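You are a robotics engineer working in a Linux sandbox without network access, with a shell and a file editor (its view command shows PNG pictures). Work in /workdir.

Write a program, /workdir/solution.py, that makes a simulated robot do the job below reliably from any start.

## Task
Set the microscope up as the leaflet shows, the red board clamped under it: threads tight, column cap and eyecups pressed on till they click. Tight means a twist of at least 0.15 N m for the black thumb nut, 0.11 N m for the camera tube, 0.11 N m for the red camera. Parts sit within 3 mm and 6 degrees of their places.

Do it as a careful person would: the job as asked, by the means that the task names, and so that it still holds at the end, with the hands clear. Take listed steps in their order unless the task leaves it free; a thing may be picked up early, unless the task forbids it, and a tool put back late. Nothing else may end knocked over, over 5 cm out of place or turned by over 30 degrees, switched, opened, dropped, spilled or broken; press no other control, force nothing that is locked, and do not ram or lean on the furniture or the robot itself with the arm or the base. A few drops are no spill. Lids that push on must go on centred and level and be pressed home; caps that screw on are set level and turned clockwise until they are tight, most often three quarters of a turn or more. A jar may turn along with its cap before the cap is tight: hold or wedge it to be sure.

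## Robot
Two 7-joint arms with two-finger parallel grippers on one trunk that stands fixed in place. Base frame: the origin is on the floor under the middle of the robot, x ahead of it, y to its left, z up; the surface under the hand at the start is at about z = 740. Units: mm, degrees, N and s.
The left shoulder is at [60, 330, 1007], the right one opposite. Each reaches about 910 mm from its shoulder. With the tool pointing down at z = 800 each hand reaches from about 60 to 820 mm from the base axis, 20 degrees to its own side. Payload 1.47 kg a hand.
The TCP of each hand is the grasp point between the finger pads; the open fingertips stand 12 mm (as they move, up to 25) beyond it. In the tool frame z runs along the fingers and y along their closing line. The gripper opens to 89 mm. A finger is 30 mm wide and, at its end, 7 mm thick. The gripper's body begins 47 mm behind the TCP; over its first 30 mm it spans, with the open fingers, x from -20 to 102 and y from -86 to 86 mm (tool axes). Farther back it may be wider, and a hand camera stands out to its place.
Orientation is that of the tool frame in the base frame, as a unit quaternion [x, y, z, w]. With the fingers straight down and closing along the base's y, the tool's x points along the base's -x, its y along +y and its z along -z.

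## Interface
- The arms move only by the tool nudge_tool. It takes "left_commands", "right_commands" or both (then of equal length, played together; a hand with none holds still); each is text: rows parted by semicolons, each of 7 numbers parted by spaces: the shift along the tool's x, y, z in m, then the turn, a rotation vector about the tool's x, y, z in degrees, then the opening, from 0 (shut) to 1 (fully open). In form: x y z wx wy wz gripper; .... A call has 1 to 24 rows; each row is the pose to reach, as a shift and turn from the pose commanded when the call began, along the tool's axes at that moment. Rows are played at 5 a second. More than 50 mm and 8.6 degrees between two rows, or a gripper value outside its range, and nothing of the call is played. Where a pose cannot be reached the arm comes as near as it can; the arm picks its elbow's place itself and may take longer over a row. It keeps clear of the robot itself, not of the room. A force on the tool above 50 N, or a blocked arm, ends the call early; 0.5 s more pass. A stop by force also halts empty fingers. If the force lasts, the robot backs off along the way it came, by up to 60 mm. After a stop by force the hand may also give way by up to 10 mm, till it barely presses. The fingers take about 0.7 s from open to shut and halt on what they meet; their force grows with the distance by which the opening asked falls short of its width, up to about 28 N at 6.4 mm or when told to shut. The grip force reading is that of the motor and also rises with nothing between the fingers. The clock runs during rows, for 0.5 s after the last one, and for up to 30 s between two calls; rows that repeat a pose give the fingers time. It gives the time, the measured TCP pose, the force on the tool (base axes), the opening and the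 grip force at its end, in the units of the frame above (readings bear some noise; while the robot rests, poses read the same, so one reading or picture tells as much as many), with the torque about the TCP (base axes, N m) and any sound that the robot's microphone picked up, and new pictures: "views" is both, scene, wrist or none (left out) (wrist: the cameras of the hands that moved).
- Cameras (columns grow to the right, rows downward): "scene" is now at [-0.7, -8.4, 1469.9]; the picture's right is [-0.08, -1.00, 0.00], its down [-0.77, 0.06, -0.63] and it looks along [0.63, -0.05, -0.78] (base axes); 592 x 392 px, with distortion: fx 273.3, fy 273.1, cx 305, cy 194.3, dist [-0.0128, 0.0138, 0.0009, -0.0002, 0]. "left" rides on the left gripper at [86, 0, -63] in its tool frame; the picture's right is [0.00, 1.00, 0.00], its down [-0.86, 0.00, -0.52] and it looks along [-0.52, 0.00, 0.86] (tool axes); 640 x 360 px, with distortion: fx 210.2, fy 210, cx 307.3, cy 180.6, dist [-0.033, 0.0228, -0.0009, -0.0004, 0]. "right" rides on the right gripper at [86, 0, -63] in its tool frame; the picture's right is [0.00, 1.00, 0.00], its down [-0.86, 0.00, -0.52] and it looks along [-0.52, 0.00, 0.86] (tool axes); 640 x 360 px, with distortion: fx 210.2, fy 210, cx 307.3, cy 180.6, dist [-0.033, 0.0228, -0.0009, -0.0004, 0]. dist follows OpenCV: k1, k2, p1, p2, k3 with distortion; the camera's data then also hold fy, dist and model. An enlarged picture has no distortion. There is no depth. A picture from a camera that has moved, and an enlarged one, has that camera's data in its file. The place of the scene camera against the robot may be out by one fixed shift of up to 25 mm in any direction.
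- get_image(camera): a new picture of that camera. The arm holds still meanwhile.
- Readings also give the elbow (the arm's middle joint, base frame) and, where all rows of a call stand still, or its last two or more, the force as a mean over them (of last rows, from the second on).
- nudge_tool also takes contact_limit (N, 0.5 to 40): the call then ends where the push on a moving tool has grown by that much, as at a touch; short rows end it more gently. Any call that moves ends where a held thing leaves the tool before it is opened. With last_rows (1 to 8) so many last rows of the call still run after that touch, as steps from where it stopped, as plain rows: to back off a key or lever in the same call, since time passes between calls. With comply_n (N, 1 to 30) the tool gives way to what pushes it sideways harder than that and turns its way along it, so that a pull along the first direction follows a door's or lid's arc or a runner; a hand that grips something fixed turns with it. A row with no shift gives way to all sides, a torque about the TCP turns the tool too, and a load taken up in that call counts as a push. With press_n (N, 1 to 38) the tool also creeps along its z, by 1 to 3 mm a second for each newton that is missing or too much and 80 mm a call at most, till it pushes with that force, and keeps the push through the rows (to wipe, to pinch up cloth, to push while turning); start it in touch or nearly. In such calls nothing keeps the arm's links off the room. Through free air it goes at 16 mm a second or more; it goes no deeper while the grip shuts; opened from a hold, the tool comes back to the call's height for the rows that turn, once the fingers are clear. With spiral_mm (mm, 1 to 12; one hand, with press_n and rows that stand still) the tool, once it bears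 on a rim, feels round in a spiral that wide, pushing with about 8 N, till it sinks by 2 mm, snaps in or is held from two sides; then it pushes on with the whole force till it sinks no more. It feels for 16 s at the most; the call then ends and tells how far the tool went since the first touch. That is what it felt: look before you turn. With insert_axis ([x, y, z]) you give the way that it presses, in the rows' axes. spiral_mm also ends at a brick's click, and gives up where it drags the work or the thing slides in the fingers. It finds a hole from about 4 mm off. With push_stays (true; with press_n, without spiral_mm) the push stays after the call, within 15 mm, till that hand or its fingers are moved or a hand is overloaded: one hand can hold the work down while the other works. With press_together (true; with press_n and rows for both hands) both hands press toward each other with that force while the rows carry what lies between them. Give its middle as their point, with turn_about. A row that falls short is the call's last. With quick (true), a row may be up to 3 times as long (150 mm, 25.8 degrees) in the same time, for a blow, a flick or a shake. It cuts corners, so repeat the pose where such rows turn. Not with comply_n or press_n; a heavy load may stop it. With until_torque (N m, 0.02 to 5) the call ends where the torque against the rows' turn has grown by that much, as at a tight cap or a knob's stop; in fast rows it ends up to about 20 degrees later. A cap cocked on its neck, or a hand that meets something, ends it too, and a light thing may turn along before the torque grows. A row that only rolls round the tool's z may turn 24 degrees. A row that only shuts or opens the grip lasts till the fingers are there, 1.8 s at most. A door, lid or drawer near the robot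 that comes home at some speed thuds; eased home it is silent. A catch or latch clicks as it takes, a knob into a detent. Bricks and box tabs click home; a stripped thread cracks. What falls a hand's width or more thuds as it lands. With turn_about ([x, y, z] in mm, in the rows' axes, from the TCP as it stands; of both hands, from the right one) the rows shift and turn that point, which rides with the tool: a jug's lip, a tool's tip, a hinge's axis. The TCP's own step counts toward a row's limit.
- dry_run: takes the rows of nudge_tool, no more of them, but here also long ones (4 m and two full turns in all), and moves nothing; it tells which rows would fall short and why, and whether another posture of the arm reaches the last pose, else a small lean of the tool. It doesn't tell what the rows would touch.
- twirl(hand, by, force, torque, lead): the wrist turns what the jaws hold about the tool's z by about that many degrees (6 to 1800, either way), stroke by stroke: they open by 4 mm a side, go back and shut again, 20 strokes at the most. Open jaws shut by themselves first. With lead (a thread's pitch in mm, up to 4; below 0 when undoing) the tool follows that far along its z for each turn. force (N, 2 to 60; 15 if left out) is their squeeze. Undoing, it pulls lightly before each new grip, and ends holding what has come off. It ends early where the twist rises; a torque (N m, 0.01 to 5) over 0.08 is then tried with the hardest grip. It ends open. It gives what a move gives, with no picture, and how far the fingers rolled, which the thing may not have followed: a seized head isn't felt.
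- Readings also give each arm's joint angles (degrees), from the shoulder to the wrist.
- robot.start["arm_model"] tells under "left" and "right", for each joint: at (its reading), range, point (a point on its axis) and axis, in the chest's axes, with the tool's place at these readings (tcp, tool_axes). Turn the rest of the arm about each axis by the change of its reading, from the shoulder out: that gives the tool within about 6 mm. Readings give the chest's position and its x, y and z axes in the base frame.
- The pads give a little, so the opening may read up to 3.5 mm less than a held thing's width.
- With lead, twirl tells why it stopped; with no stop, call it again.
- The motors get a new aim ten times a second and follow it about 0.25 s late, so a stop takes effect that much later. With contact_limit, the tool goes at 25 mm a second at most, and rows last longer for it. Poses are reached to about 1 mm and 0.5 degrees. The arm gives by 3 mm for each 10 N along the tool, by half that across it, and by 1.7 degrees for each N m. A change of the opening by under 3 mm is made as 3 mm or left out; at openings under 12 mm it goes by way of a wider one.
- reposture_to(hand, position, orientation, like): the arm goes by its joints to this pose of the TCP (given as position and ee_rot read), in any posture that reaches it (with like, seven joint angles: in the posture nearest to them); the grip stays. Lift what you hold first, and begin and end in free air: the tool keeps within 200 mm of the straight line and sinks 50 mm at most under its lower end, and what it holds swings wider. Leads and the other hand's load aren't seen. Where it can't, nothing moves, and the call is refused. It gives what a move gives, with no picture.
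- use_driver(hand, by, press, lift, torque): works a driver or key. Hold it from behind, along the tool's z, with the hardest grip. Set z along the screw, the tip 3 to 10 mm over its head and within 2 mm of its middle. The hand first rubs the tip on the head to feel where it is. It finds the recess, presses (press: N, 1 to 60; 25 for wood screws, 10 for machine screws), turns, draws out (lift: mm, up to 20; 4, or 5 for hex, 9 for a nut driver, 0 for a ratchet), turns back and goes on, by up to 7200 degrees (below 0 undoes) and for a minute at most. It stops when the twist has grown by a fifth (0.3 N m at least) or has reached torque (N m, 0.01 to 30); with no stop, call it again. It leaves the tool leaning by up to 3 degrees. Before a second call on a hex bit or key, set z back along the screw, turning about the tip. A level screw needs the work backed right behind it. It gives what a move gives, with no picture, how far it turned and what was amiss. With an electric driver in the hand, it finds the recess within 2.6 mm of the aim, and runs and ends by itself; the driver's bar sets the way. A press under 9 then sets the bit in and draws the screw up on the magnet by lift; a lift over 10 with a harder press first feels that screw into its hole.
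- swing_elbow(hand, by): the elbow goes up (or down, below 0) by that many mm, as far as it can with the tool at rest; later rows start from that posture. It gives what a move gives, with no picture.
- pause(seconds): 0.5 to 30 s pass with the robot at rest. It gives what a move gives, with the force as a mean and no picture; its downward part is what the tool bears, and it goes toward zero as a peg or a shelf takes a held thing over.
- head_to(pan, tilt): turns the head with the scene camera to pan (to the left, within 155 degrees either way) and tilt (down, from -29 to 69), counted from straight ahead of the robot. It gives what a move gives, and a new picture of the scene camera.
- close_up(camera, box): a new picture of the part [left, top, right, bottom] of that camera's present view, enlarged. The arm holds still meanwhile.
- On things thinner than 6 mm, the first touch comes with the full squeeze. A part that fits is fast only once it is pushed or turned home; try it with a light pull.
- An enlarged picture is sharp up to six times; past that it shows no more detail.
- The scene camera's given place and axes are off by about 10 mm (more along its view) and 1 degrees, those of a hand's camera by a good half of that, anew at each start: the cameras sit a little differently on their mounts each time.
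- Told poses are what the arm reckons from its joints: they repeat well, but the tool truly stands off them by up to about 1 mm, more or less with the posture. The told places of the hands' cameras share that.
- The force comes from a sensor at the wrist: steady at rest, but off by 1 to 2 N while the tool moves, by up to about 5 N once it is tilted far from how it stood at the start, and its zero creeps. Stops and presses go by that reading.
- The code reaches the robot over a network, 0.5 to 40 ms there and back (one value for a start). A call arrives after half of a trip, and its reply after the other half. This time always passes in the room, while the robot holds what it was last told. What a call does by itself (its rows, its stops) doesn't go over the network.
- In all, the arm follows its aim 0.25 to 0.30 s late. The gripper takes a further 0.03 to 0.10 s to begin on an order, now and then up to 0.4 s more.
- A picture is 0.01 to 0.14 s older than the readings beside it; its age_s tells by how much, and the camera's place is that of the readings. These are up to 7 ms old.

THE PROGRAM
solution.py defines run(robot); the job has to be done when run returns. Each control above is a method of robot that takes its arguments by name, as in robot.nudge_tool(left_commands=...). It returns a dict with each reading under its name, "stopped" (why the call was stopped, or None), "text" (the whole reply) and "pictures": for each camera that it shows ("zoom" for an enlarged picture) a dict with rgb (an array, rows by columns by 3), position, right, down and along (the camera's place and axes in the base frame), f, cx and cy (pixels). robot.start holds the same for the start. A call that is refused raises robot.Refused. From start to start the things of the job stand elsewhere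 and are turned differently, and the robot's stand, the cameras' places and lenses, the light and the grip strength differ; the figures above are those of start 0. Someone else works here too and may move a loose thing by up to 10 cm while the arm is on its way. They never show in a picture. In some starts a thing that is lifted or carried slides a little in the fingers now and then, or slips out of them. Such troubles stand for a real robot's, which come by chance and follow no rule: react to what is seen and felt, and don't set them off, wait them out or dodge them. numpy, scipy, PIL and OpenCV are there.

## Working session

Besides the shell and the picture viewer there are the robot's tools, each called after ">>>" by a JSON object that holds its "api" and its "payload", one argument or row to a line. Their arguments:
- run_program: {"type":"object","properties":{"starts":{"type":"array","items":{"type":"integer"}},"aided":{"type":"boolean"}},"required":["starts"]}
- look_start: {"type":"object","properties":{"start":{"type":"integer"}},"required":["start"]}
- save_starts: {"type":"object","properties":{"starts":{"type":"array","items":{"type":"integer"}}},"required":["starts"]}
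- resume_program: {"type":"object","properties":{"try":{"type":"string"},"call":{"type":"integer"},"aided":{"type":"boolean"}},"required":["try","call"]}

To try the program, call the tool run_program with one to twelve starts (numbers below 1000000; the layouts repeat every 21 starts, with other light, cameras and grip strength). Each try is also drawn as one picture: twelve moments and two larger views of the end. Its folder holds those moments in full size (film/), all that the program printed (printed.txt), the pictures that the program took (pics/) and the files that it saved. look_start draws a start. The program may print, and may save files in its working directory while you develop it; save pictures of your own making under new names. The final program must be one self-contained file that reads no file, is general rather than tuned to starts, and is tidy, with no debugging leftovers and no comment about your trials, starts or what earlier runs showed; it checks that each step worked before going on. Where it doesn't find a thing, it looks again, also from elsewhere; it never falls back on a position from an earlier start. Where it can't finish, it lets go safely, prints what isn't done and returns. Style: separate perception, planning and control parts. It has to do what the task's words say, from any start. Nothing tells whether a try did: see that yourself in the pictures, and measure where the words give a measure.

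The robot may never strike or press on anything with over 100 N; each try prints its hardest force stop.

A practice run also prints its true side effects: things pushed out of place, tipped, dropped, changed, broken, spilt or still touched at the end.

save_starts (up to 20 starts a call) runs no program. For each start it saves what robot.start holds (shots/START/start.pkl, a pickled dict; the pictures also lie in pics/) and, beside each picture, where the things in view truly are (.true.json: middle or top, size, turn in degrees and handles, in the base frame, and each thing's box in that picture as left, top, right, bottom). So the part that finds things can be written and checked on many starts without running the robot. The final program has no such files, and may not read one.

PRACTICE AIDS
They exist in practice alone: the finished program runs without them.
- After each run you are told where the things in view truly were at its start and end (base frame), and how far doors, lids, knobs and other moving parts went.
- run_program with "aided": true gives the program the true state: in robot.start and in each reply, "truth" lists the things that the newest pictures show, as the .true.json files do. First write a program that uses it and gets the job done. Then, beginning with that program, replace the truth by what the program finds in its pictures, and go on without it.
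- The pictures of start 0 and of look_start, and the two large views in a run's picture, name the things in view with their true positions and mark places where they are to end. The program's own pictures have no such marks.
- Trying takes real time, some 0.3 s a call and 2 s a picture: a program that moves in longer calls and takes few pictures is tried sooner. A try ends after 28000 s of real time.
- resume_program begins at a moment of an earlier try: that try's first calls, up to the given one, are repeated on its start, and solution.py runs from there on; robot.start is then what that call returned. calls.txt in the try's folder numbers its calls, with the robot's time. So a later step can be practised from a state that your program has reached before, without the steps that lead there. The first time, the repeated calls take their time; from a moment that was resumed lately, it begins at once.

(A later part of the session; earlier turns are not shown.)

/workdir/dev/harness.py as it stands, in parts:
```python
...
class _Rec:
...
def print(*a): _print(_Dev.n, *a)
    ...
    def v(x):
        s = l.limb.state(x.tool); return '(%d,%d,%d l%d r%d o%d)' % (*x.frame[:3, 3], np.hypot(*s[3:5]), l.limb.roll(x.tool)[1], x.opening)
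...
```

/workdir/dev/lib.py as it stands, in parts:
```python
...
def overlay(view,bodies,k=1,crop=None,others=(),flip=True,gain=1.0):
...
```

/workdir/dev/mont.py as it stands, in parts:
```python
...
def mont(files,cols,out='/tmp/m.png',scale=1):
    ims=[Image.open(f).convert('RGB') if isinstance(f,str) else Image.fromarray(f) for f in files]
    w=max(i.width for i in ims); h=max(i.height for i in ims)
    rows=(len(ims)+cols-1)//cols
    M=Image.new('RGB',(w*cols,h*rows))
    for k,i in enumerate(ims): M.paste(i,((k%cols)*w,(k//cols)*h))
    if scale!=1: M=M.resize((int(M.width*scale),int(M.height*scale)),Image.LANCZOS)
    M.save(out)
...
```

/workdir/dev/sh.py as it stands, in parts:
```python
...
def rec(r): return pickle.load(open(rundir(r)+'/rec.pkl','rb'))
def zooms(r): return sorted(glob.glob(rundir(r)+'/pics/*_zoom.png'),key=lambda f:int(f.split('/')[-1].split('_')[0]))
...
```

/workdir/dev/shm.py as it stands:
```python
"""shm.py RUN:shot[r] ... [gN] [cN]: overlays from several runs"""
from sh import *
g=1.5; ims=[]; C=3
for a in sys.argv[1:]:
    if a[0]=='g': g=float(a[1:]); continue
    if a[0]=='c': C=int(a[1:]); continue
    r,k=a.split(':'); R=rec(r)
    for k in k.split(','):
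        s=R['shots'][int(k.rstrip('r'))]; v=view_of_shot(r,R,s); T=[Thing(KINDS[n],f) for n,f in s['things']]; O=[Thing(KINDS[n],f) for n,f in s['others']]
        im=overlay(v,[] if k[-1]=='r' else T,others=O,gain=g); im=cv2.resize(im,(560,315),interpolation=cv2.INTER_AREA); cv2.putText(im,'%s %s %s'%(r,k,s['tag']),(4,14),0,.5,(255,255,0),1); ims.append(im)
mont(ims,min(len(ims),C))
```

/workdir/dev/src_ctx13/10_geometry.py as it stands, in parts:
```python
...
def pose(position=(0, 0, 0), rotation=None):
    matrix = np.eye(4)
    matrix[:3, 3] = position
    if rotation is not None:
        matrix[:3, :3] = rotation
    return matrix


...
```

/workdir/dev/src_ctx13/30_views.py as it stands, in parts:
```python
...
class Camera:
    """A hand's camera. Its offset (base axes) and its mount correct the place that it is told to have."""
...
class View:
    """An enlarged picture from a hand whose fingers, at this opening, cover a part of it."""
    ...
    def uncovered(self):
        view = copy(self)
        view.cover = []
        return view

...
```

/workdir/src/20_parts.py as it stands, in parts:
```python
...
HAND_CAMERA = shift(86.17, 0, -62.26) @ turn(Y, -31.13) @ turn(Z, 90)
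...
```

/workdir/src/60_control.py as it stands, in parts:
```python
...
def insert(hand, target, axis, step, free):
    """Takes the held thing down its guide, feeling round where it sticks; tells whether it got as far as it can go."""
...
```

```bash
cd /workdir; cat dev/p1.py; cat dev/harness.py | head -150; grep "survey" runs/029_start57/log.txt | head -1 | cut -c1-1500; ls shots | tr '\n' ' '
```

```text
from lib import *
ST=pickle.load(open('/workdir/shots/0/start.pkl','rb'))
LIMBS=[Limb(n,Joints(ST['arm_model'][n],ST['chest position'])) for n in ('left','right')]
def desc(l):
    def v(x):
        s=l.limb.state(x.tool); return '(%d,%d l%d r%d o%d)'%(x.frame[0,3],x.frame[1,3],np.hypot(*s[3:5]),l.limb.roll(x.tool)[1],x.opening)
    return '%s %s g%d/%.1f %s>%s'%(l.thing.kind.name,l.limb.name[0],angle_between(l.grasp.tool[:3,2],-Z),l.grasp.cost,v(l.pick),v(l.put))
def scene(s):
    sc=Scene(); sc.things=[Thing(KINDS[n],f) for n,f in pickle.load(open('det/%d.pkl'%s,'rb'))]; sc.outline=pickle.load(open('det/o%d.pkl'%s,'rb'))
    sc.placed={'base':[t for t in sc.things if t.kind.name=='base'][0]}
    for t in sc.things:
        if t.kind.loose and t.kind.name!='arm' and (t.kind.unrest(t.frame)<8 or t.kind.name=='clamp'): t.frame=t.kind.righted(t.kind.levelled(t.frame))
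        if t.kind.loose: sc.settle(t,t.centre+Z)
    return sc
def sim(s,full):
    sc=scene(s); P=Planner(LIMBS,sc); o=[]; t00=time.time(); costs=[]
    old=P.route
    def route(*a,**k):
        r=old(*a,**k); costs.append(round(float(r[0]),1)); return r
    P.route=route
    for st in STEPS:
        if st.name=='arm':
            U=P.open_steps()[1:]
            for _ in range(2):
                U=[u for u in U if P.is_urgent(u)]; V=[]
                for later in U[::-1]:
                    t0=time.time(); costs.clear(); l=P.early_leg(later)
                    if l: l.thing.frame=l.put.frame
                    else: V.append(later)
                    o.append('EARLY %s %s %s %.0fs'%(later.name,l and desc(l),costs,time.time()-t0))
                U=V
        t0=time.time(); txt=[]; costs.clear()
        for _ in range(5):
            l=P.next_leg(st)
            if not l: txt.append('NO ROUTE' if P.things_for(st) else 'MISSING'); break
            txt.append(desc(l)); l.thing.frame=l.put.frame
            if l.put.station.step: break
        th=l.thing if l else (P.things_for(st)+[Thing(KINDS[st.kind],pose())])[0]
        if th not in sc.things: sc.things.append(th)
        th.frame=sc.placed[st.parent].frame@st.seat; sc.placed[st.name]=th
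        if st.press and l:
            f=P.pressing_frame(l.limb,th,st.press,l.put.tool); txt[-1]+=' press '+('NONE' if f is None else '%d'%angle_between(f[:3,2],-th.frame[:3,2]))
        if full or not l or len(txt)>1 or costs[0]>9 or 'NONE' in txt[-1]: o.append('%s: %s %s %.0fs'%(st.name,' | '.join(txt),costs,time.time()-t0))
    n=[len(list(P.survey_frames(l,k))) for k in range(3) for l in LIMBS]
    print(s,sc.placed['base'].frame[:2,3].round(),n,'%.0fs'%(time.time()-t00),'\n   '+'\n   '.join(o),flush=True)
if __name__=='__main__':
    for s in map(int,sys.argv[1:]): sim(s,len(sys.argv)==2)


# ---------------- development harness (not part of the final program) ----------------
import pickle as _pk, base64 as _b64, time as _tm, traceback as _tb, zlib as _z
np.set_printoptions(precision=1, suppress=True, linewidth=200)
class _Dev:
    limit = 6600; n = 0; replies = []; states = {}; shots = []; f = None; t0 = _tm.time(); job = None; npic = 0; quiet = False; hush = False
def say(*a):
    if _Dev.f: _print(*a, file=_Dev.f, flush=True)
def _v(a, k=1): return '(' + ' '.join('%.*f' % (k, x) for x in a) + ')'
class _Rec:
    def __init__(s, robot): s.robot = robot; s.start = robot.start; s.Refused = robot.Refused
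    def __getattr__(s, name):
        def call(**k):
            _Dev.n += 1
            try: r = getattr(s.robot, name)(**k)
            except s.Refused as e:
                _Dev.replies.append((name, k, str(e))); say('  #%d REFUSED' % _Dev.n, name, e); raise
            q = dict(r); q['pictures'] = {c: {a: b for a, b in p.items() if a != 'rgb'} for c, p in r.get('pictures', {}).items()}
            _Dev.replies.append((name, k, q))
            if name == 'close_up':
                _Dev.npic += 1; r['pictures']['zoom']['index'] = _Dev.npic - 1
            h = k.get('hand') or ('left' if 'left_commands' in k else 'right' if 'right_commands' in k else None)
            if h and h + '_position' in r and not _Dev.hush:
                extra = [l for l in r['text'].split('\n') if l and not l.startswith(('left_', 'right_', 'time', 'chest', 'head pan')) and 'joints allow' not in l and ('hardest press' not in l or l != getattr(_Dev, 'hard', '') and not setattr(_Dev, 'hard', l))]
                opts = {a: b for a, b in k.items() if not a.endswith('commands') and a not in ('hand', 'position', 'orientation', 'like', 'insert_axis')}
                say('  #%d t%.0f %s %s%s p%s F%s T%s w%.1f g%.0f %s %s' % (_Dev.n, r['time'], name[:5], h[0], k.get(h + '_commands', '').count(';') + 1, _v(r[h + '_position']), _v(r[h + '_wrist_force']), _v(r[h + '_ft_torque'], 2), r[h + '_grip_width'], r[h + '_grip_force'], opts or '', ' | '.join(extra).replace('the force on the tool changed by as much as was asked; the commanded pose now lies on the row\'s line, as far along as the tool got', 'TOUCH')[:400]))
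            return r
        return call
def _state(job):
    sc = job.scene
    return dict(n=_Dev.n, npic=_Dev.npic, things=[(t.kind.name, t.frame.tolist()) for t in sc.things], placed={k: sc.things.index(t) for k, t in sc.placed.items()}, outline=sc.outline.tolist(),
                hands=[dict(mount=h.camera.mount.tolist(), colour=h.camera.table_colour.tolist(), aim=h.aim.tolist(), opening=h.opening, offset=h.camera.offset.tolist(), focal=h.camera.focal, middle=h.camera.middle.tolist()) for h in job.hands.values()], surveys=job.surveys)
def _restore(job, st):
    sc = job.scene; sc.things = [Thing(KINDS[n], np.array(f)) for n, f in st['things']]; sc.placed = {k: sc.things[i] for k, i in st['placed'].items()}; sc.outline = np.array(st['outline'])
    for h, d in zip(job.hands.values(), st['hands']):
        h.camera.mount[:] = d['mount']; h.camera.table_colour = np.array(d['colour']); h.aim = np.array(d['aim']); h.opening = d['opening']; h.camera.offset = np.array(d['offset']); h.camera.focal = d['focal']; h.camera.middle = np.array(d['middle'])
    _Dev.n = st['n']; job.surveys = st.get('surveys', 1)
_vinit = View.__init__
def _vi(s, picture, *a):
    _vinit(s, picture, *a); s.index = picture.get('index'); s.meta = ({**{k: v for k, v in picture.items() if k != 'rgb'}, 'position': s.told[:3, 3]}, a[1])
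View.__init__ = _vi
_fit = fit_edges
def fit_edges(*a, **k):
    _Dev.q = _fit(*a, **k); _Dev.qs.append(_Dev.q); return _Dev.q
_Dev.qs = []
def _shot(tag, views, things, prior=None):
    for v in views: _Dev.shots.append(dict(tag=tag, n=_Dev.n, index=v.index, meta=v.meta, mount=v.mount.copy(), colour=v.camera.table_colour, prior=prior, things=[(t.kind.name, t.frame.copy()) for t in things], others=[(t.kind.name, t.frame.copy()) for t in _Dev.job.scene.others(*things)]))
def _wrap(cls, name):
    def deco(f):
        if not hasattr(cls, name): return
        old = getattr(cls, name)
        def new(*a, **k):
            _Dev.qs = []; return f(old, *a, **k)
        setattr(cls, name, new)
    return deco
def _qs(): return 'q' + _v(_Dev.qs[-9:], 2)
@_wrap(Scene, 'refit')
def _(old, s, thing, views):
    f = thing.frame.copy(); r = old(s, thing, views); _shot('lie ' + thing.kind.name, views[-1:], [thing], (f, len(views)))
    say(' refit', thing.kind.name, r, _v(thing.centre), 'tilt %.1f' % angle_between(thing.frame[:3, 2], Z), 'd', _v(thing.centre - carry(f, thing.shape.centre)), 'a%.1f' % thing.kind.apart(f, thing.frame)[1], _qs(), 'shot', len(_Dev.shots) - 1); return r
@_wrap(Scene, 'refit_held')
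def _(old, s, thing, view):
    f = thing.frame.copy(); r = old(s, thing, view); _shot('held ' + thing.kind.name, [view], [thing], f)
    say(' held', r, _v(twist_of(inverse(view.tool) @ thing.frame @ inverse(f) @ view.tool)), _qs(), 'shot', len(_Dev.shots) - 1); return r
@_wrap(Scene, 'refit_stand')
def _(old, s, views):
    r = old(s, views); _shot('stand', views, list(s.placed.values()))
    say(' stand', r, 'base', _v(twist_of(s.placed['base'].frame)), _qs(), 'shot', len(_Dev.shots) - 1); return r
@_wrap(Scene, 'refit_placed')
def _(old, s, things, views, play):
    thing = things[0]; f = thing.frame.copy(); r = old(s, things, views, play); _shot('placed', views[-1:] if play[0] > 2 else views[:1], things, f)
    say(' placed', thing.kind.name, _v(twist_of(inverse(f) @ thing.frame)), _qs(), 'shot', len(_Dev.shots) - 1); return r
_ti = Trouble.__init__
def _tinit(s, *a): _ti(s, *a); say(' !! TROUBLE', *a); 0
Trouble.__init__ = _tinit
_print = print
def print(*a): _print(_Dev.n, *a)
_Dev.step = ''
@_wrap(Scene, 'find_loose')
def _(old, s, kinds, views):
    t = _tm.time(); r = old(s, kinds, views); _shot('survey', views, s.things)
    say(' survey %.0fs' % (_tm.time() - t), r, len(s.things), '; '.join('%s%s t%.0f' % (t.kind.name, _v(t.centre, 0), angle_between(t.frame[:3, 2], Z)) for t in s.things if t not in s.placed.values()), 'shot', len(_Dev.shots) - 1)
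    say(' mounts', [_v(twist_of(h.camera.mount), 2) for h in _Dev.job.hands.values()]); return r
def _desc(l):
    def v(x):
        s = l.limb.state(x.tool); return '(%d,%d,%d l%d r%d o%d)' % (*x.frame[:3, 3], np.hypot(*s[3:5]), l.limb.roll(x.tool)[1], x.opening)
    return '%s w%d g%d/%.1f %s>%s' % (l.limb.name, l.grasp.width, angle_between(l.grasp.tool[:3, 2], -Z), l.grasp.cost, v(l.pick), v(l.put))
@_wrap(Planner, 'first_leg')
def _(old, s, thing, *a, **k):
    t = _tm.time(); r = old(s, thing, *a, **k); say(' plan %.1fs' % (_tm.time() - t), thing.kind.name, r and _desc(r)); return r
_lower = lower
def lower(*a):
    r = _lower(*a); say(' lower left %.1f' % r); return r
_insert = insert
def insert(hand, target, axis, *a):
    r = _insert(hand, target, axis, *a); say(' insert', r, _v(hand.frame[:3, 3] - target[:3, 3])); return r
@_wrap(Screwing, 'run')
def _(old, s, *a):
    _Dev.hush = True; s.log = []; n = _Dev.n; z = s.start.copy()
    r = None
    try: r = old(s, *a); return r
    finally:
        _Dev.hush = False; say(' screw', r and round(r, 3), 'idle', _v(np.mean(s.idles[-5:] or [[0]], axis=0), 2), 'calls %d-%d' % (n, _Dev.n), 'strokes', len(s.log), 'angle %.0f' % s.angle, 'went', _v(carry(inverse(z), s.start[:3, 3])), 'twists', ' '.join('%.0f' % (100 * t) for t in s.twists[-50:]), 'F', ' '.join(s.log[:2] + s.log[-3:]))
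@_wrap(Screwing, 'regrip')
def _(old, s):
    s.log.append(_v(s.hand.force - s.free, 0)); return old(s)
@_wrap(Job, 'check')
def _(old, s, hand, thing, step):
    def rel(): seat = s.seat_of(step); return _v(twist_of(inverse(seat) @ thing.kind.nearest(thing.frame, seat)))
    felt = rel()
    try: return old(s, hand, thing, step)
    finally: say(' check', 'felt', felt, 'seen', rel(), 'at', _v(thing.centre))
@_wrap(Job, 'do')
def _(old, s, step):
    if step.name in s.scene.placed: return True
    _Dev.step = step.name; _Dev.states.setdefault(step.name + '2' * (step.name in _Dev.states), _state(s)); say('== %s  call %d  real %.0fs' % (step.name, _Dev.n, _tm.time() - _Dev.t0))
    if step.name == UNTIL: raise SystemExit
    try: return old(s, step)
    finally: _truth(s)
def _truth(job):
    robot = job.hands['left'].robot
    if 'truth' not in robot.start: return
    T = robot.get_image(camera='scene')['truth']; T = T['things'] if isinstance(T, dict) else T; b = job.scene.placed['base'].frame
    say(' TRUTH', '; '.join('%s %g,%g,%g y%g t%g' % (t['name'].split()[-1], *t['centre'], t.get('yaw', 0), t.get('tilt', 0)) for t in T if abs(t['centre'][0] - b[0, 3] - 20) < 115 and abs(t['centre'][1] - b[1, 3]) < 115))
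@_wrap(Job, '__init__')
def _(old, s, robot):
    old(s, robot); _Dev.job = s
@_wrap(Job, 'first_survey')
def _(old, s):
    return _restore(s, STATE) if STATE else old(s)
def _final():
    from PIL import Image
    job = _Dev.job; sc = job.scene
    if 'camera' not in sc.placed: return
    t = Thing(KINDS['sleeve'], sc.placed['head'].frame @ shift(-5, 0, 25)); ims = []
    for limb in job.planner.limbs:
        with suppress(Trouble):
            h = job.hands[limb.name]; h.opening = WIDEST
            h.travel(pose(sc.placed['tube'].centre) @ shift(-55, 185 * limb.side, -25) @ turn(Z, -70 * limb.side) @ turn(Y, -42) @ DOWN, sc.things)
            v = h.view_of(np.vstack([surroundings(sc.placed[n], 8) for n in ('camera', 'head', 'left eyecup', 'right eyecup', 'cap')])); ims.append(v.rgb)
            for n in ('tube', 'camera', 'left eyecup', 'right eyecup'):
                th = sc.placed[n]; seat = job.seat_of([x for x in STEPS if x.name == n][0])
            job.go_home(h)
    if ims: Image.fromarray(np.hstack([np.asarray(i, np.uint8) for i in ims])).save('end.png')
_run = run
def run(robot):
    if not _Dev.f: _Dev.f = open('log.txt', 'w')
    import faulthandler, signal
    faulthandler.dump_traceback_later(_Dev.limit + 300, exit=True, file=_Dev.f)
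 survey 264s True 24 leaflet(945 -335 870) t0; tray(514 -344 749) t0; rest(637 355 749) t0; nest(539 189 751) t0; board(533 -245 755) t0; nut(509 -561 747) t0; sleeve(883 6 795) t0; nut(473 68 747) t0; holder(666 -244 758) t0; clamp(547 -324 758) t3; tube(655 -524 754) t90; clamp(559 -390 758) t4; cap(718 -438 748) t0; eyecup(435 -54 747) t0; arm(720 385 776) t9; zoom(742 165 794) t0; eyecup(491 15 747) t0; camera(683 -366 762) t0; lamp(769 -342 786) t0; lamp(778 -262 786) t0; eyepiece(854 240 764) t0; head(449 239 786) t35; eyepiece(498 422 764) t0 shot 11
0 1 10 11 12 13 14 15 16 17 18 19 2 3 4 5 6 7 8 9 
```

>>> {"api": "save_starts", "payload": {
  "starts": [57]
}}

```text
shots/57: start.pkl, pics/000_scene.true.json, pics/000_right.true.json, pics/000_left.true.json
```

```bash
cd /workdir/dev; cat lib.py; ls ../runs/029_start57/pics | head -30 | tr '\n' ' '; grep -n "FINGER_BOXES\|SURVEY_BOX\|SURVEY_PATTERNS" ../src/*.py | head; grep -n "def survey_frames" -A22 ../src/50_plan.py | cut -c1-160; grep -n "def finger_solids" -A28 ../src/*.py | cut -d- -f3- | cut -c1-160
```

```text
import glob,sys,pickle,time,json
sys.path.insert(0,'/workdir/dev')
def load_src(ns,upto='99'):
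    for f in sorted(glob.glob('/workdir/src/*.py')):
        if f.split('/')[-1][:2]<=upto: exec(compile(open(f).read(),f,'exec'),ns)
load_src(globals())
from mont import mont
np.set_printoptions(precision=2,suppress=True,linewidth=170)
def log(n): return pickle.load(open(glob.glob('/workdir/runs/%03d_*/log.pkl'%n)[0],'rb'))
def overlay(view,bodies,k=1,crop=None,others=(),flip=True,gain=1.0):
    im=cv2.resize((255*(view.rgb/255.)**(1/gain)).astype(np.uint8),None,fx=k,fy=k,interpolation=cv2.INTER_CUBIC); al=[]
    for b in bodies:
        i,l,t,_,_=visible_edges(b,view,[o for o in list(bodies)+list(others) if o is not b])
        if not len(l): continue
        P=carry(b.frame,l); uv=view.project(P); al.append(uv)
        d=t@b.frame[:3,:3].T*b.shape.spacing*.2
        for a,c in zip(view.project(P-d),view.project(P+d)):
            cv2.line(im,tuple(np.round(((a+.5)*k-.5)*16).astype(int).tolist()),tuple(np.round(((c+.5)*k-.5)*16).astype(int).tolist()),(0,255,0),1,cv2.LINE_AA,4)
    if crop and al:
        uv=np.vstack(al); c=(uv.min(0)+uv.max(0))/2*k; h=max((uv.max(0)-uv.min(0)).max()*k/2*1.12,20)
        s=crop/2/h; im=cv2.warpAffine(im,np.array([[s,0,crop/2-s*c[0]],[0,s,crop/2-s*c[1]]]),(crop,crop),flags=cv2.INTER_AREA if s<1 else cv2.INTER_LINEAR)
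    return im[::-1,::-1].copy() if flip else im
000_left.json 000_left.png 000_right.json 000_right.png 000_scene.json 000_scene.png 008_zoom.json 008_zoom.png 009_zoom.json 009_zoom.png 010_zoom.json 010_zoom.png 012_zoom.json 012_zoom.png 015_zoom.json 015_zoom.png 017_zoom.json 017_zoom.png 019_zoom.json 019_zoom.png 022_zoom.json 022_zoom.png 027_zoom.json 027_zoom.png 028_zoom.json 028_zoom.png 029_zoom.json 029_zoom.png 031_zoom.json 031_zoom.png ../src/50_plan.py:677:SURVEY_PATTERNS = ((0, 0, 0), (-40, 70, -22), (30, -40, 14))
../src/50_plan.py:696:        ahead, aside, yaw = SURVEY_PATTERNS[pattern % len(SURVEY_PATTERNS)] * np.array([1, limb.side, limb.side])
../src/70_job.py:7:SURVEY_BOX, FINGER_BOXES = (125, 0, 489, 205), ((70, 195, 300, 324), (315, 195, 545, 324))
../src/70_job.py:39:                views.append(hand.view(SURVEY_BOX))
../src/70_job.py:51:        for _ in SURVEY_PATTERNS:
../src/70_job.py:52:            more, finger_views = self.survey_views(() if self.scene.placed else FINGER_BOXES)
694:    def survey_frames(self, limb, pattern):
695-        """The tool's frames for pictures of its half of the table, moved outward where the microscope stands."""
696-        ahead, aside, yaw = SURVEY_PATTERNS[pattern % len(SURVEY_PATTERNS)] * np.array([1, limb.side, limb.side])
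697-        lanes = SURVEY_LANES[limb.name]
698-        for x, y, pitch in [(516, y, 0) for y in lanes] + [(685, y, 11) for y in lanes[::-1]]:
699-            attitude = turn(Z, yaw) @ turn(Y, -pitch) @ DOWN
700-            frames = np.array([shift(x + ahead, y + aside + limb.side * out, 1050) @ attitude
701-                               for out in (*range(0, 201, 25), -50, -100)])
702-            room = clearance(limb.balls(frames, hand_balls(WIDEST, 12)), self.scene.things, 40)
703-            yield from frames[np.isfinite(limb.strain(frames)) & (room > 30)][:1]
704-
705-    def open_steps(self):
706-        return [step for step in STEPS if step.name not in self.scene.placed]
707-
708-    def things_for(self, step):
709-        """The things that may serve for a step, the one on its own side first."""
710-        things = self.scene.loose(KINDS[step.kind])
711-        return sorted(things, key=lambda thing: thing.centre[1], reverse=not step.name.startswith('right'))
712-
713-    def goal_of(self, step):
714-        seats, crowd = {name: thing.frame for name, thing in self.scene.placed.items()}, []
715-        for earlier in self.open_steps():
716-            seats[earlier.name] = seats[earlier.parent] @ earlier.seat
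../src/20_parts.py:213:def finger_solids(width):
    solids = []
    for side in SIDES:
        pad = shift(0, side * width / 2, fingertip(width)) @ turn(X, -90 * side)
        solids += [block('dark', 29.3, 38, 0, 1.95, frame=pad @ shift(y=20.1 * side), corner=3),
                   block('dark', 32, 40, 1.95, 6.9, frame=pad @ shift(y=20 * side), corner=3.9),
                   block('dark', 17.9, 36, 6.9, 11.7, frame=pad @ shift(y=25.4 * side), corner=4)]
    return solids
```

```bash
cd /workdir/dev; export OMP_NUM_THREADS=1 OPENBLAS_NUM_THREADS=1; python3 - <<'E'
import json
T=json.load(open('/workdir/shots/57/pics/000_scene.true.json'))
T=T['things'] if isinstance(T,dict) else T
for t in T: print(t['name'],t.get('centre'),t.get('yaw'),t.get('size'))
E
cat > /tmp/t5.py <<'E'
import sys; sys.path.insert(0,'/workdir/dev')
from sh import *
r=sys.argv[1]; R=rec(r); Zs=zooms(r)
rp=[x for x in R['replies']]
st=list(R['states'].values())[0]
ims=[]; k=0; last={}
for name,kw,q in rp:
    if isinstance(q,str): continue
    if name=='close_up':
        if kw['box'][1]>190 and k<17:
            h=kw['camera']; d=st['hands'][h=='right']
            p=dict(q['pictures']['zoom']); p['rgb']=np.array(Image.open(Zs[k]).convert('RGB'))
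            c=Camera(p,pose()); c.offset=np.array(d['offset']); c.mount[:]=d['mount']; v=View(p,c,q[h+'_grip_width'])
            print(h,q[h+'_grip_width'],d['offset'],p['rgb'].shape)
            ims.append(overlay(v.uncovered(),v.cover,gain=2.0))
        k+=1
mont(ims,2)
E
python3 /tmp/t5.py 029_start57
```

```text
blue board holder [667.0, -243.0, 757.0] -84.0 [128.0, 52.0, 35.0]
red logic board [535.0, -244.0, 755.0] -80.0 [62.0, 34.0, 4.0]
toe clamp [548.0, -323.0, 757.0] -80.0 [34.0, 16.0, 8.0]
toe clamp [560.0, -389.0, 757.0] -80.0 [34.0, 16.0, 8.0]
height sleeve [884.0, 8.0, 795.0] 139.0 [38.0, 38.0, 110.0]
focus arm [721.0, 386.0, 776.0] 40.0 [82.0, 160.0, 60.0]
zoom body [743.0, 166.0, 794.0] -174.0 [64.0, 78.0, 108.0]
binocular head [449.0, 240.0, 785.0] 153.0 [98.0, 99.0, 90.0]
eyepiece [855.0, 242.0, 764.0] -45.0 [29.0, 29.0, 48.0]
eyepiece [498.0, 422.0, 764.0] -118.0 [29.0, 29.0, 48.0]
spot lamp [771.0, -340.0, 787.0] 173.0 [49.0, 24.0, 93.0]
spot lamp [779.0, -259.0, 787.0] -51.0 [49.0, 24.0, 93.0]
black thumb nut [474.0, 69.0, 746.0] -68.0 [24.0, 24.0, 13.0]
black thumb nut [511.0, -559.0, 746.0] -20.0 [24.0, 24.0, 13.0]
column cap [721.0, -437.0, 748.0] -63.0 [34.0, 34.0, 16.0]
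rubber eyecup [436.0, -54.0, 747.0] 107.0 [36.0, 36.0, 14.0]Traceback (most recent call last):
  File "/tmp/t5.py", line 13, in <module>
    c=Camera(p,pose()); c.offset=np.array(d['offset']); c.mount[:]=d['mount']; v=View(p,c,q[h+'_grip_width'])
                                                                                          ~^^^^^^^^^^^^^^^^^
KeyError: 'left_grip_width'
```

View /tmp/m.png

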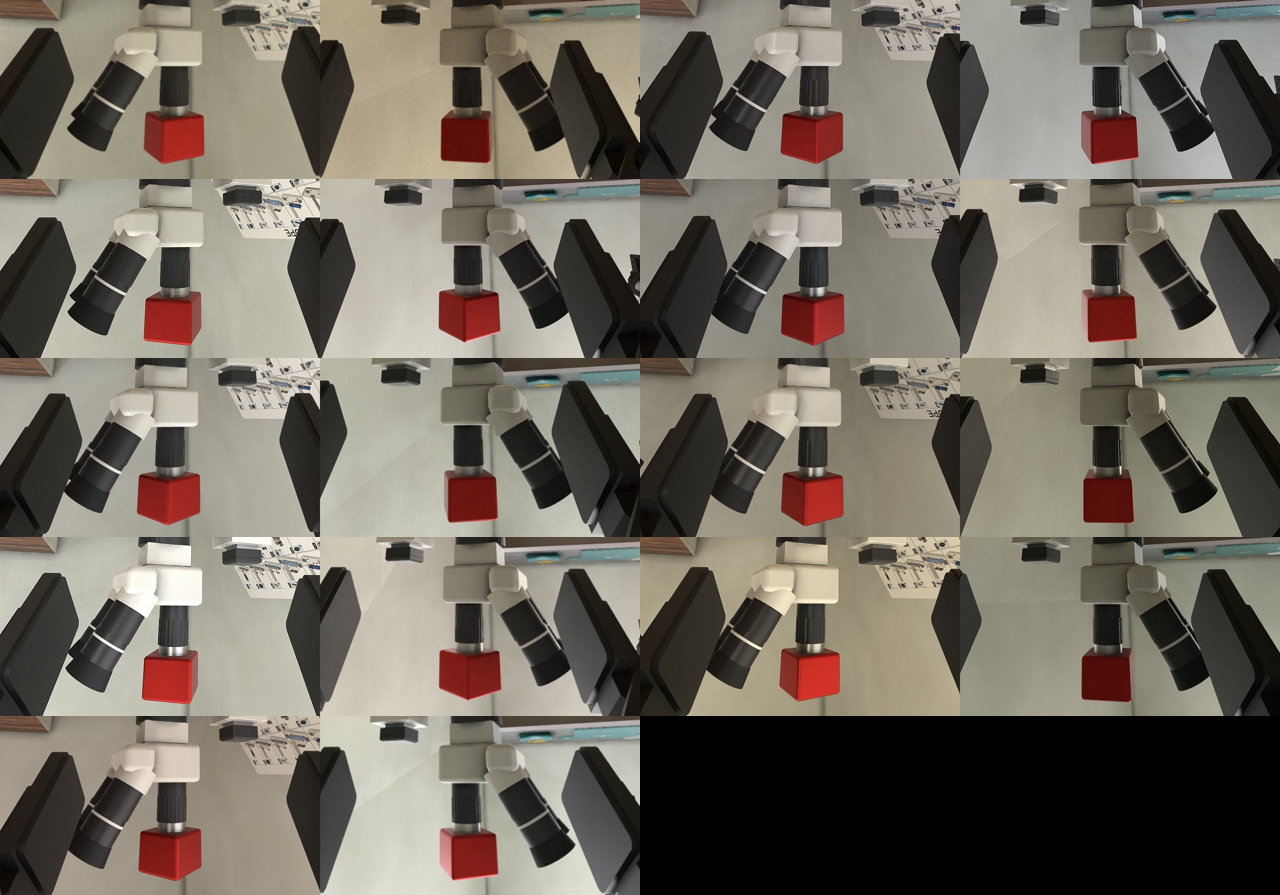

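```bash
cd /workdir/dev; export OMP_NUM_THREADS=1 OPENBLAS_NUM_THREADS=1; cat > /tmp/t5.py <<'E'
import sys; sys.path.insert(0,'/workdir/dev')
from sh import *
def survey_of(r):
    R=rec(r); Zs=zooms(r)
    st=list(R['states'].values())[0]
    k=0; W={}; cams={}; views=[]; fv=[]
    for name,kw,q in R['replies']:
        if isinstance(q,str): continue
        for h in ('left','right'):
            if h+'_grip_width' in q: W[h]=q[h+'_grip_width']
        if name=='close_up':
            h=kw['camera']; d=st['hands'][h=='right']
            p=dict(q['pictures']['zoom']); p['rgb']=np.array(Image.open(Zs[k]).convert('RGB'))
            if h not in cams:
                c=cams[h]=Camera(p,pose()); c.offset=np.array(d['offset']); c.mount[:]=d['mount']; c.table_colour=np.array(d['colour'])
            v=View(p,cams[h],W[h]); (fv if kw['box'][1]>190 else views).append(v)
            k+=1
            if k==16: break
    return cams,views,fv,st
if __name__=='__main__':
    cams,views,fv,st=survey_of(sys.argv[1])
    mont([overlay(v.uncovered(),v.cover,gain=2.0) for v in fv],2)
E
python3 /tmp/t5.py 029_start57
```

```text
(no output)
```

View /tmp/m.png

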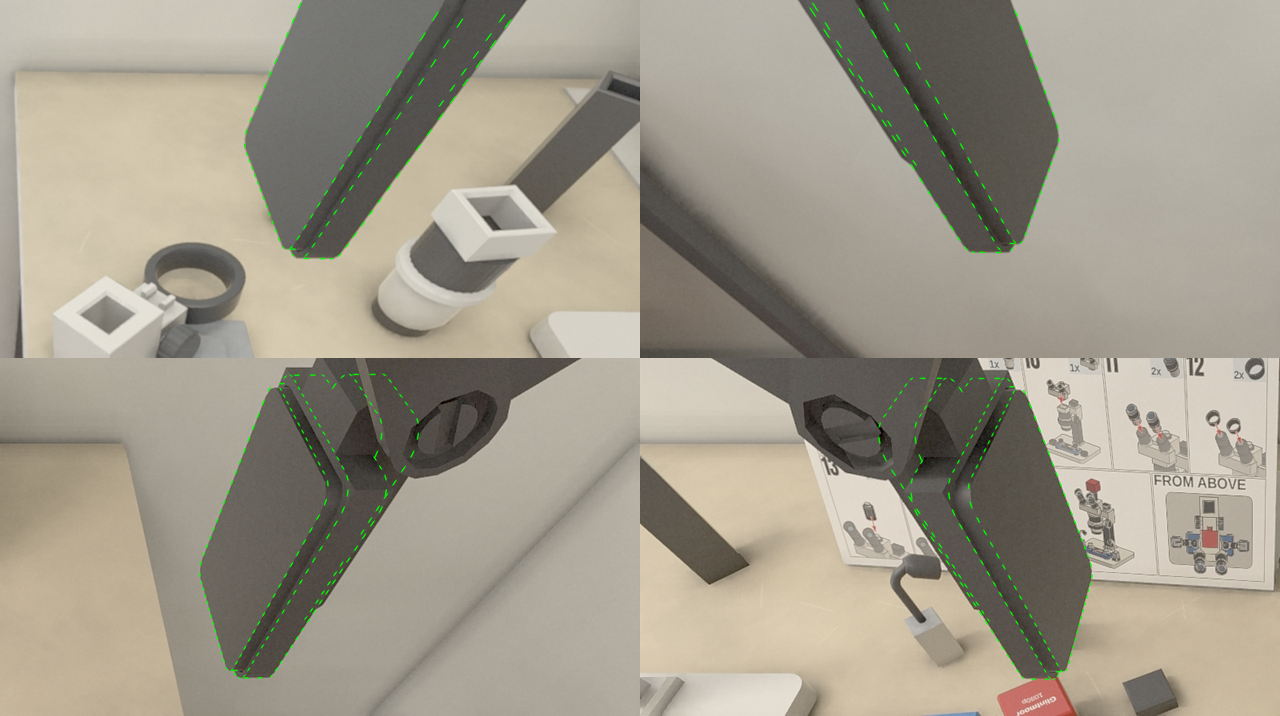

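```bash
cd /workdir/dev; export OMP_NUM_THREADS=1 OPENBLAS_NUM_THREADS=1; python3 shm.py 029_start57:12,13,14,15,16,17 g1.6 c3; python3 - <<'E'
import sys; sys.path.insert(0,'/workdir/dev')
from sh import *
for s in (42,43,45,46,47,48,49,51,52,55,57,58):
    R=rec('029_start%d'%s); st=list(R['states'].values())[0]
    print(s,[(round(h['focal'],1),np.round(h['middle'],0),np.round(h['offset'],1)) for h in st['hands']])
E
```

```text
42 [(210.2, array([307., 181.]), array([-0.4, -0.1, -0.1])), (210.2, array([307., 181.]), array([ 0.2, -0.9,  0.3]))]
43 [(210.2, array([307., 181.]), array([0. , 0.8, 0.2])), (210.2, array([307., 181.]), array([-1.2, -0.2,  0.4]))]
45 [(210.2, array([307., 181.]), array([-0.5, -0.1, -0.5])), (210.2, array([307., 181.]), array([-0.1, -0.9,  0.1]))]
46 [(210.2, array([307., 181.]), array([ 0.5,  0.1, -0.2])), (210.2, array([307., 181.]), array([0.3, 0.5, 0.2]))]
47 [(210.2, array([307., 181.]), array([-0.4,  0.3, -0.2])), (210.2, array([307., 181.]), array([-1.1, -0.3,  0.5]))]
48 [(210.2, array([307., 181.]), array([-0.3, -0.1, -0.3])), (210.2, array([307., 181.]), array([-0.2, -0.4, -0. ]))]
49 [(210.2, array([307., 181.]), array([ 0.4,  0.5, -0.1])), (210.2, array([307., 181.]), array([-0.1,  1.3,  0.5]))]
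51 [(210.2, array([307., 181.]), array([-0.1,  0.5, -0. ])), (210.2, array([307., 181.]), array([-1. ,  0.1,  0.5]))]
52 [(210.2, array([307., 181.]), array([ 0.5, -0.2, -0.2])), (210.2, array([307., 181.]), array([0.8, 0.5, 0.1]))]
55 [(210.2, array([307., 181.]), array([-0.5,  0.4, -0.3])), (210.2, array([307., 181.]), array([-0.4, -0.3,  0.1]))]
57 [(210.2, array([307., 181.]), array([ 0.5, -0.5, -0.2])), (210.2, array([307., 181.]), array([3.1, 0.4, 1.9]))]
58 [(210.2, array([307., 181.]), array([ 0.4,  0.2, -0.5])), (210.2, array([307., 181.]), array([0. , 0.5, 0.2]))]
```

View /tmp/m.png

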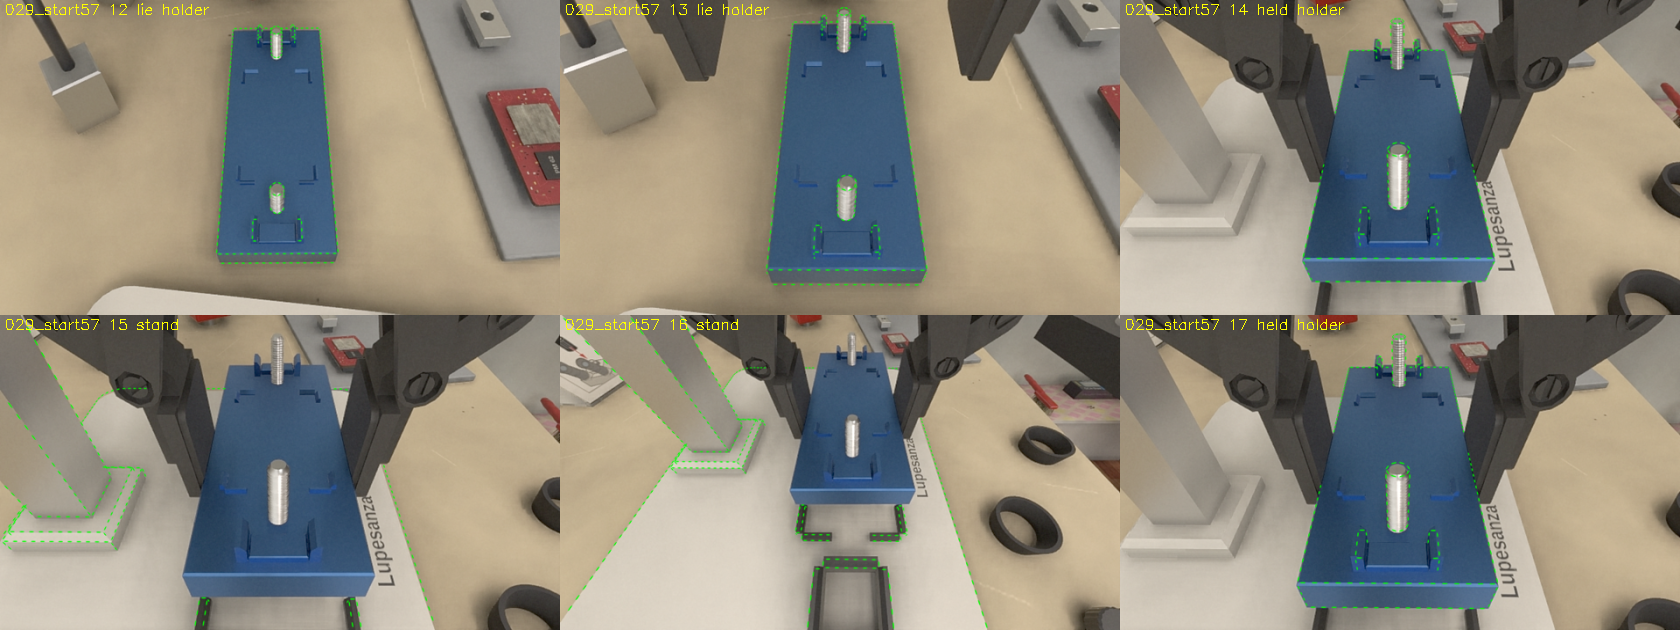

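```bash
cd /workdir/dev; export OMP_NUM_THREADS=1 OPENBLAS_NUM_THREADS=1; grep -n "Camera(" ../src/*.py; grep -n "HAND_CAMERA =" -A2 ../src/*.py; sed -n 1,75p ../src/60_control.py; cat > /tmp/t6.py <<'E'
import sys; sys.path.insert(0,'/workdir/dev')
from sh import *
for s in sys.argv[1:]:
    R=rec('029_start'+s); T={}; out={'left':[],'right':[]}; st=list(R['states'].values())[0]
    for name,kw,q in R['replies']:
        if isinstance(q,str): continue
        for h in ('left','right'):
            if h+'_position' in q: T[h]=pose(q[h+'_position'],Rotation.from_quat(q[h+'_ee_rot']).as_matrix())
        if name=='close_up':
            h=kw['camera']; p=q['pictures']['zoom']
            out[h].append((T[h]@HAND_CAMERA)[:3,3]-p['position'])
    for h in out:
        o=np.array(out[h]); print(s,h,len(o),'start',np.round(st['hands'][h=='right']['offset'],2),'mean',o.mean(0),'sd',o.std(0),'first',o[:6].mean(0))
E
python3 /tmp/t6.py 57 43 47 49 52
```

```text
../src/60_control.py:37:        self.camera = Camera(robot.start['pictures'][self.name], self.frame)
../src/20_parts.py:204:HAND_CAMERA = shift(86.17, 0, -62.26) @ turn(Y, -31.13) @ turn(Z, 90)
../src/20_parts.py-205-WIDEST = 88.8
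../src/20_parts.py-206-


# =====================================================================================
# Control: one hand, with its camera and its senses
# =====================================================================================

class Trouble(Exception):
    """Something went otherwise than planned."""


class NoLeg(Trouble):
    """No way is known to move a thing on."""


class Slip(Trouble):
    """The fingers have lost what they held."""


def surroundings(body, margin):
    """Points round the body, as far as the margin from it."""
    points = carry(body.frame, body.shape.hull)
    return np.vstack([points + margin * side * axis for side in SIDES for axis in (X, Y, Z)])


def square(frame, reach):
    return carry(frame, [(x * reach, y * reach, 0) for x, y in CORNERS])


class Hand:
    """The aim is where the tool would be without a load; the rows of a call count from there."""

    MOST_ROWS, SWING, GIVE = 24, 7.0, np.array([0.15, 0.15, 0.3])

    def __init__(self, robot, limb):
        self.robot, self.limb, self.name = robot, limb, limb.name
        self.read(robot.start)
        self.camera = Camera(robot.start['pictures'][self.name], self.frame)
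        self.aim, self.opening, self.clicked = self.frame, WIDEST, False
        self.load = self.held = None

    def read(self, reply):
        def reading(name):
            return np.array(reply[f'{self.name}_{name}'], float)
        self.frame = pose(reading('position'), Rotation.from_quat(reading('ee_rot')).as_matrix())
        self.force, self.torque, self.width = reading('wrist_force'), reading('ft_torque'), float(reading('grip_width'))
        self.elbow, self.angles = reading('elbow'), reading('joint angles')
        self.stopped, self.text = reply['stopped'], reply['text']

    def nudge(self, frames, **options):
        twists = [twist_of(inverse(self.aim) @ frame) / (1000, 1000, 1000, 1, 1, 1) for frame in frames]
        rows = ';'.join(' '.join(f'{value:.5f}' for value in (*twist, self.opening / WIDEST)) for twist in twists)
        try:
            self.read(self.robot.nudge_tool(**{f'{self.name}_commands': rows}, **options))
        except self.robot.Refused as refusal:
            raise Trouble(f'a move was refused: {refusal}') from None
        heard = self.text.partition('heard:')[2].partition('\n')[0]
        self.clicked |= 'snap' in heard or 'click' in heard
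        if self.load:
            self.load.frame = self.frame @ self.held
            if self.width < 1.5 or 'left the tool' in self.text:
                self.aim, self.load = self.frame, None
                raise Slip('it slipped out of the fingers')

    def play(self, frames, loaded=False, **options):
        """Sends the tool through the frames; tells whether it got to the last without a stop."""
        while len(frames):
            frames = [*self.steps(self.aim, frames[0], 48, 8.5), *frames[1:]]
            part, frames = frames[:self.MOST_ROWS], frames[self.MOST_ROWS:]
            self.nudge(part, **options)
            distance, angle = gap(part[-1], self.frame)
            if self.stopped or 'press_n' in options or distance > (15 if loaded else 2) or angle > 3:
                self.aim = self.frame
            else:
                self.aim = part[-1] if loaded else blend(part[-1], self.frame, 0.5)
            if self.stopped or distance > 15:
57 left 55 start [ 0.53 -0.45 -0.24] mean [ 0.57 -0.13 -0.23] sd [0.18 0.21 0.17] first [ 0.38  0.01 -0.37]
57 right 88 start [3.13 0.45 1.86] mean [ 1.88 -0.05  2.03] sd [1.27 1.44 0.52] first [2.86 0.71 2.02]
43 left 70 start [0.03 0.8  0.16] mean [-0.08  0.52  0.02] sd [0.31 0.3  0.2 ] first [-0.17  0.56 -0.08]
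43 right 96 start [-1.17 -0.2   0.36] mean [-0.94  0.05  0.57] sd [0.23 0.24 0.22] first [-0.9  -0.04  0.43]
47 left 74 start [-0.39  0.32 -0.21] mean [-0.34  0.41 -0.05] sd [0.2  0.23 0.19] first [-0.36  0.22  0.05]
47 right 97 start [-1.09 -0.3   0.49] mean [-0.77 -0.39  0.4 ] sd [0.23 0.22 0.21] first [-0.81 -0.43  0.33]
49 left 61 start [ 0.43  0.5  -0.14] mean [ 0.78  0.11 -0.01] sd [0.28 0.21 0.24] first [ 0.73  0.09 -0.22]
49 right 78 start [-0.09  1.3   0.49] mean [0.11 1.05 0.43] sd [0.27 0.25 0.24] first [0.17 0.94 0.31]
52 left 54 start [ 0.53 -0.2  -0.24] mean [ 0.69 -0.32 -0.08] sd [0.34 0.25 0.29] first [ 0.39 -0.24 -0.11]
52 right 87 start [0.83 0.53 0.06] mean [0.72 0.54 0.28] sd [0.26 0.23 0.23] first [0.99 0.65 0.24]
```

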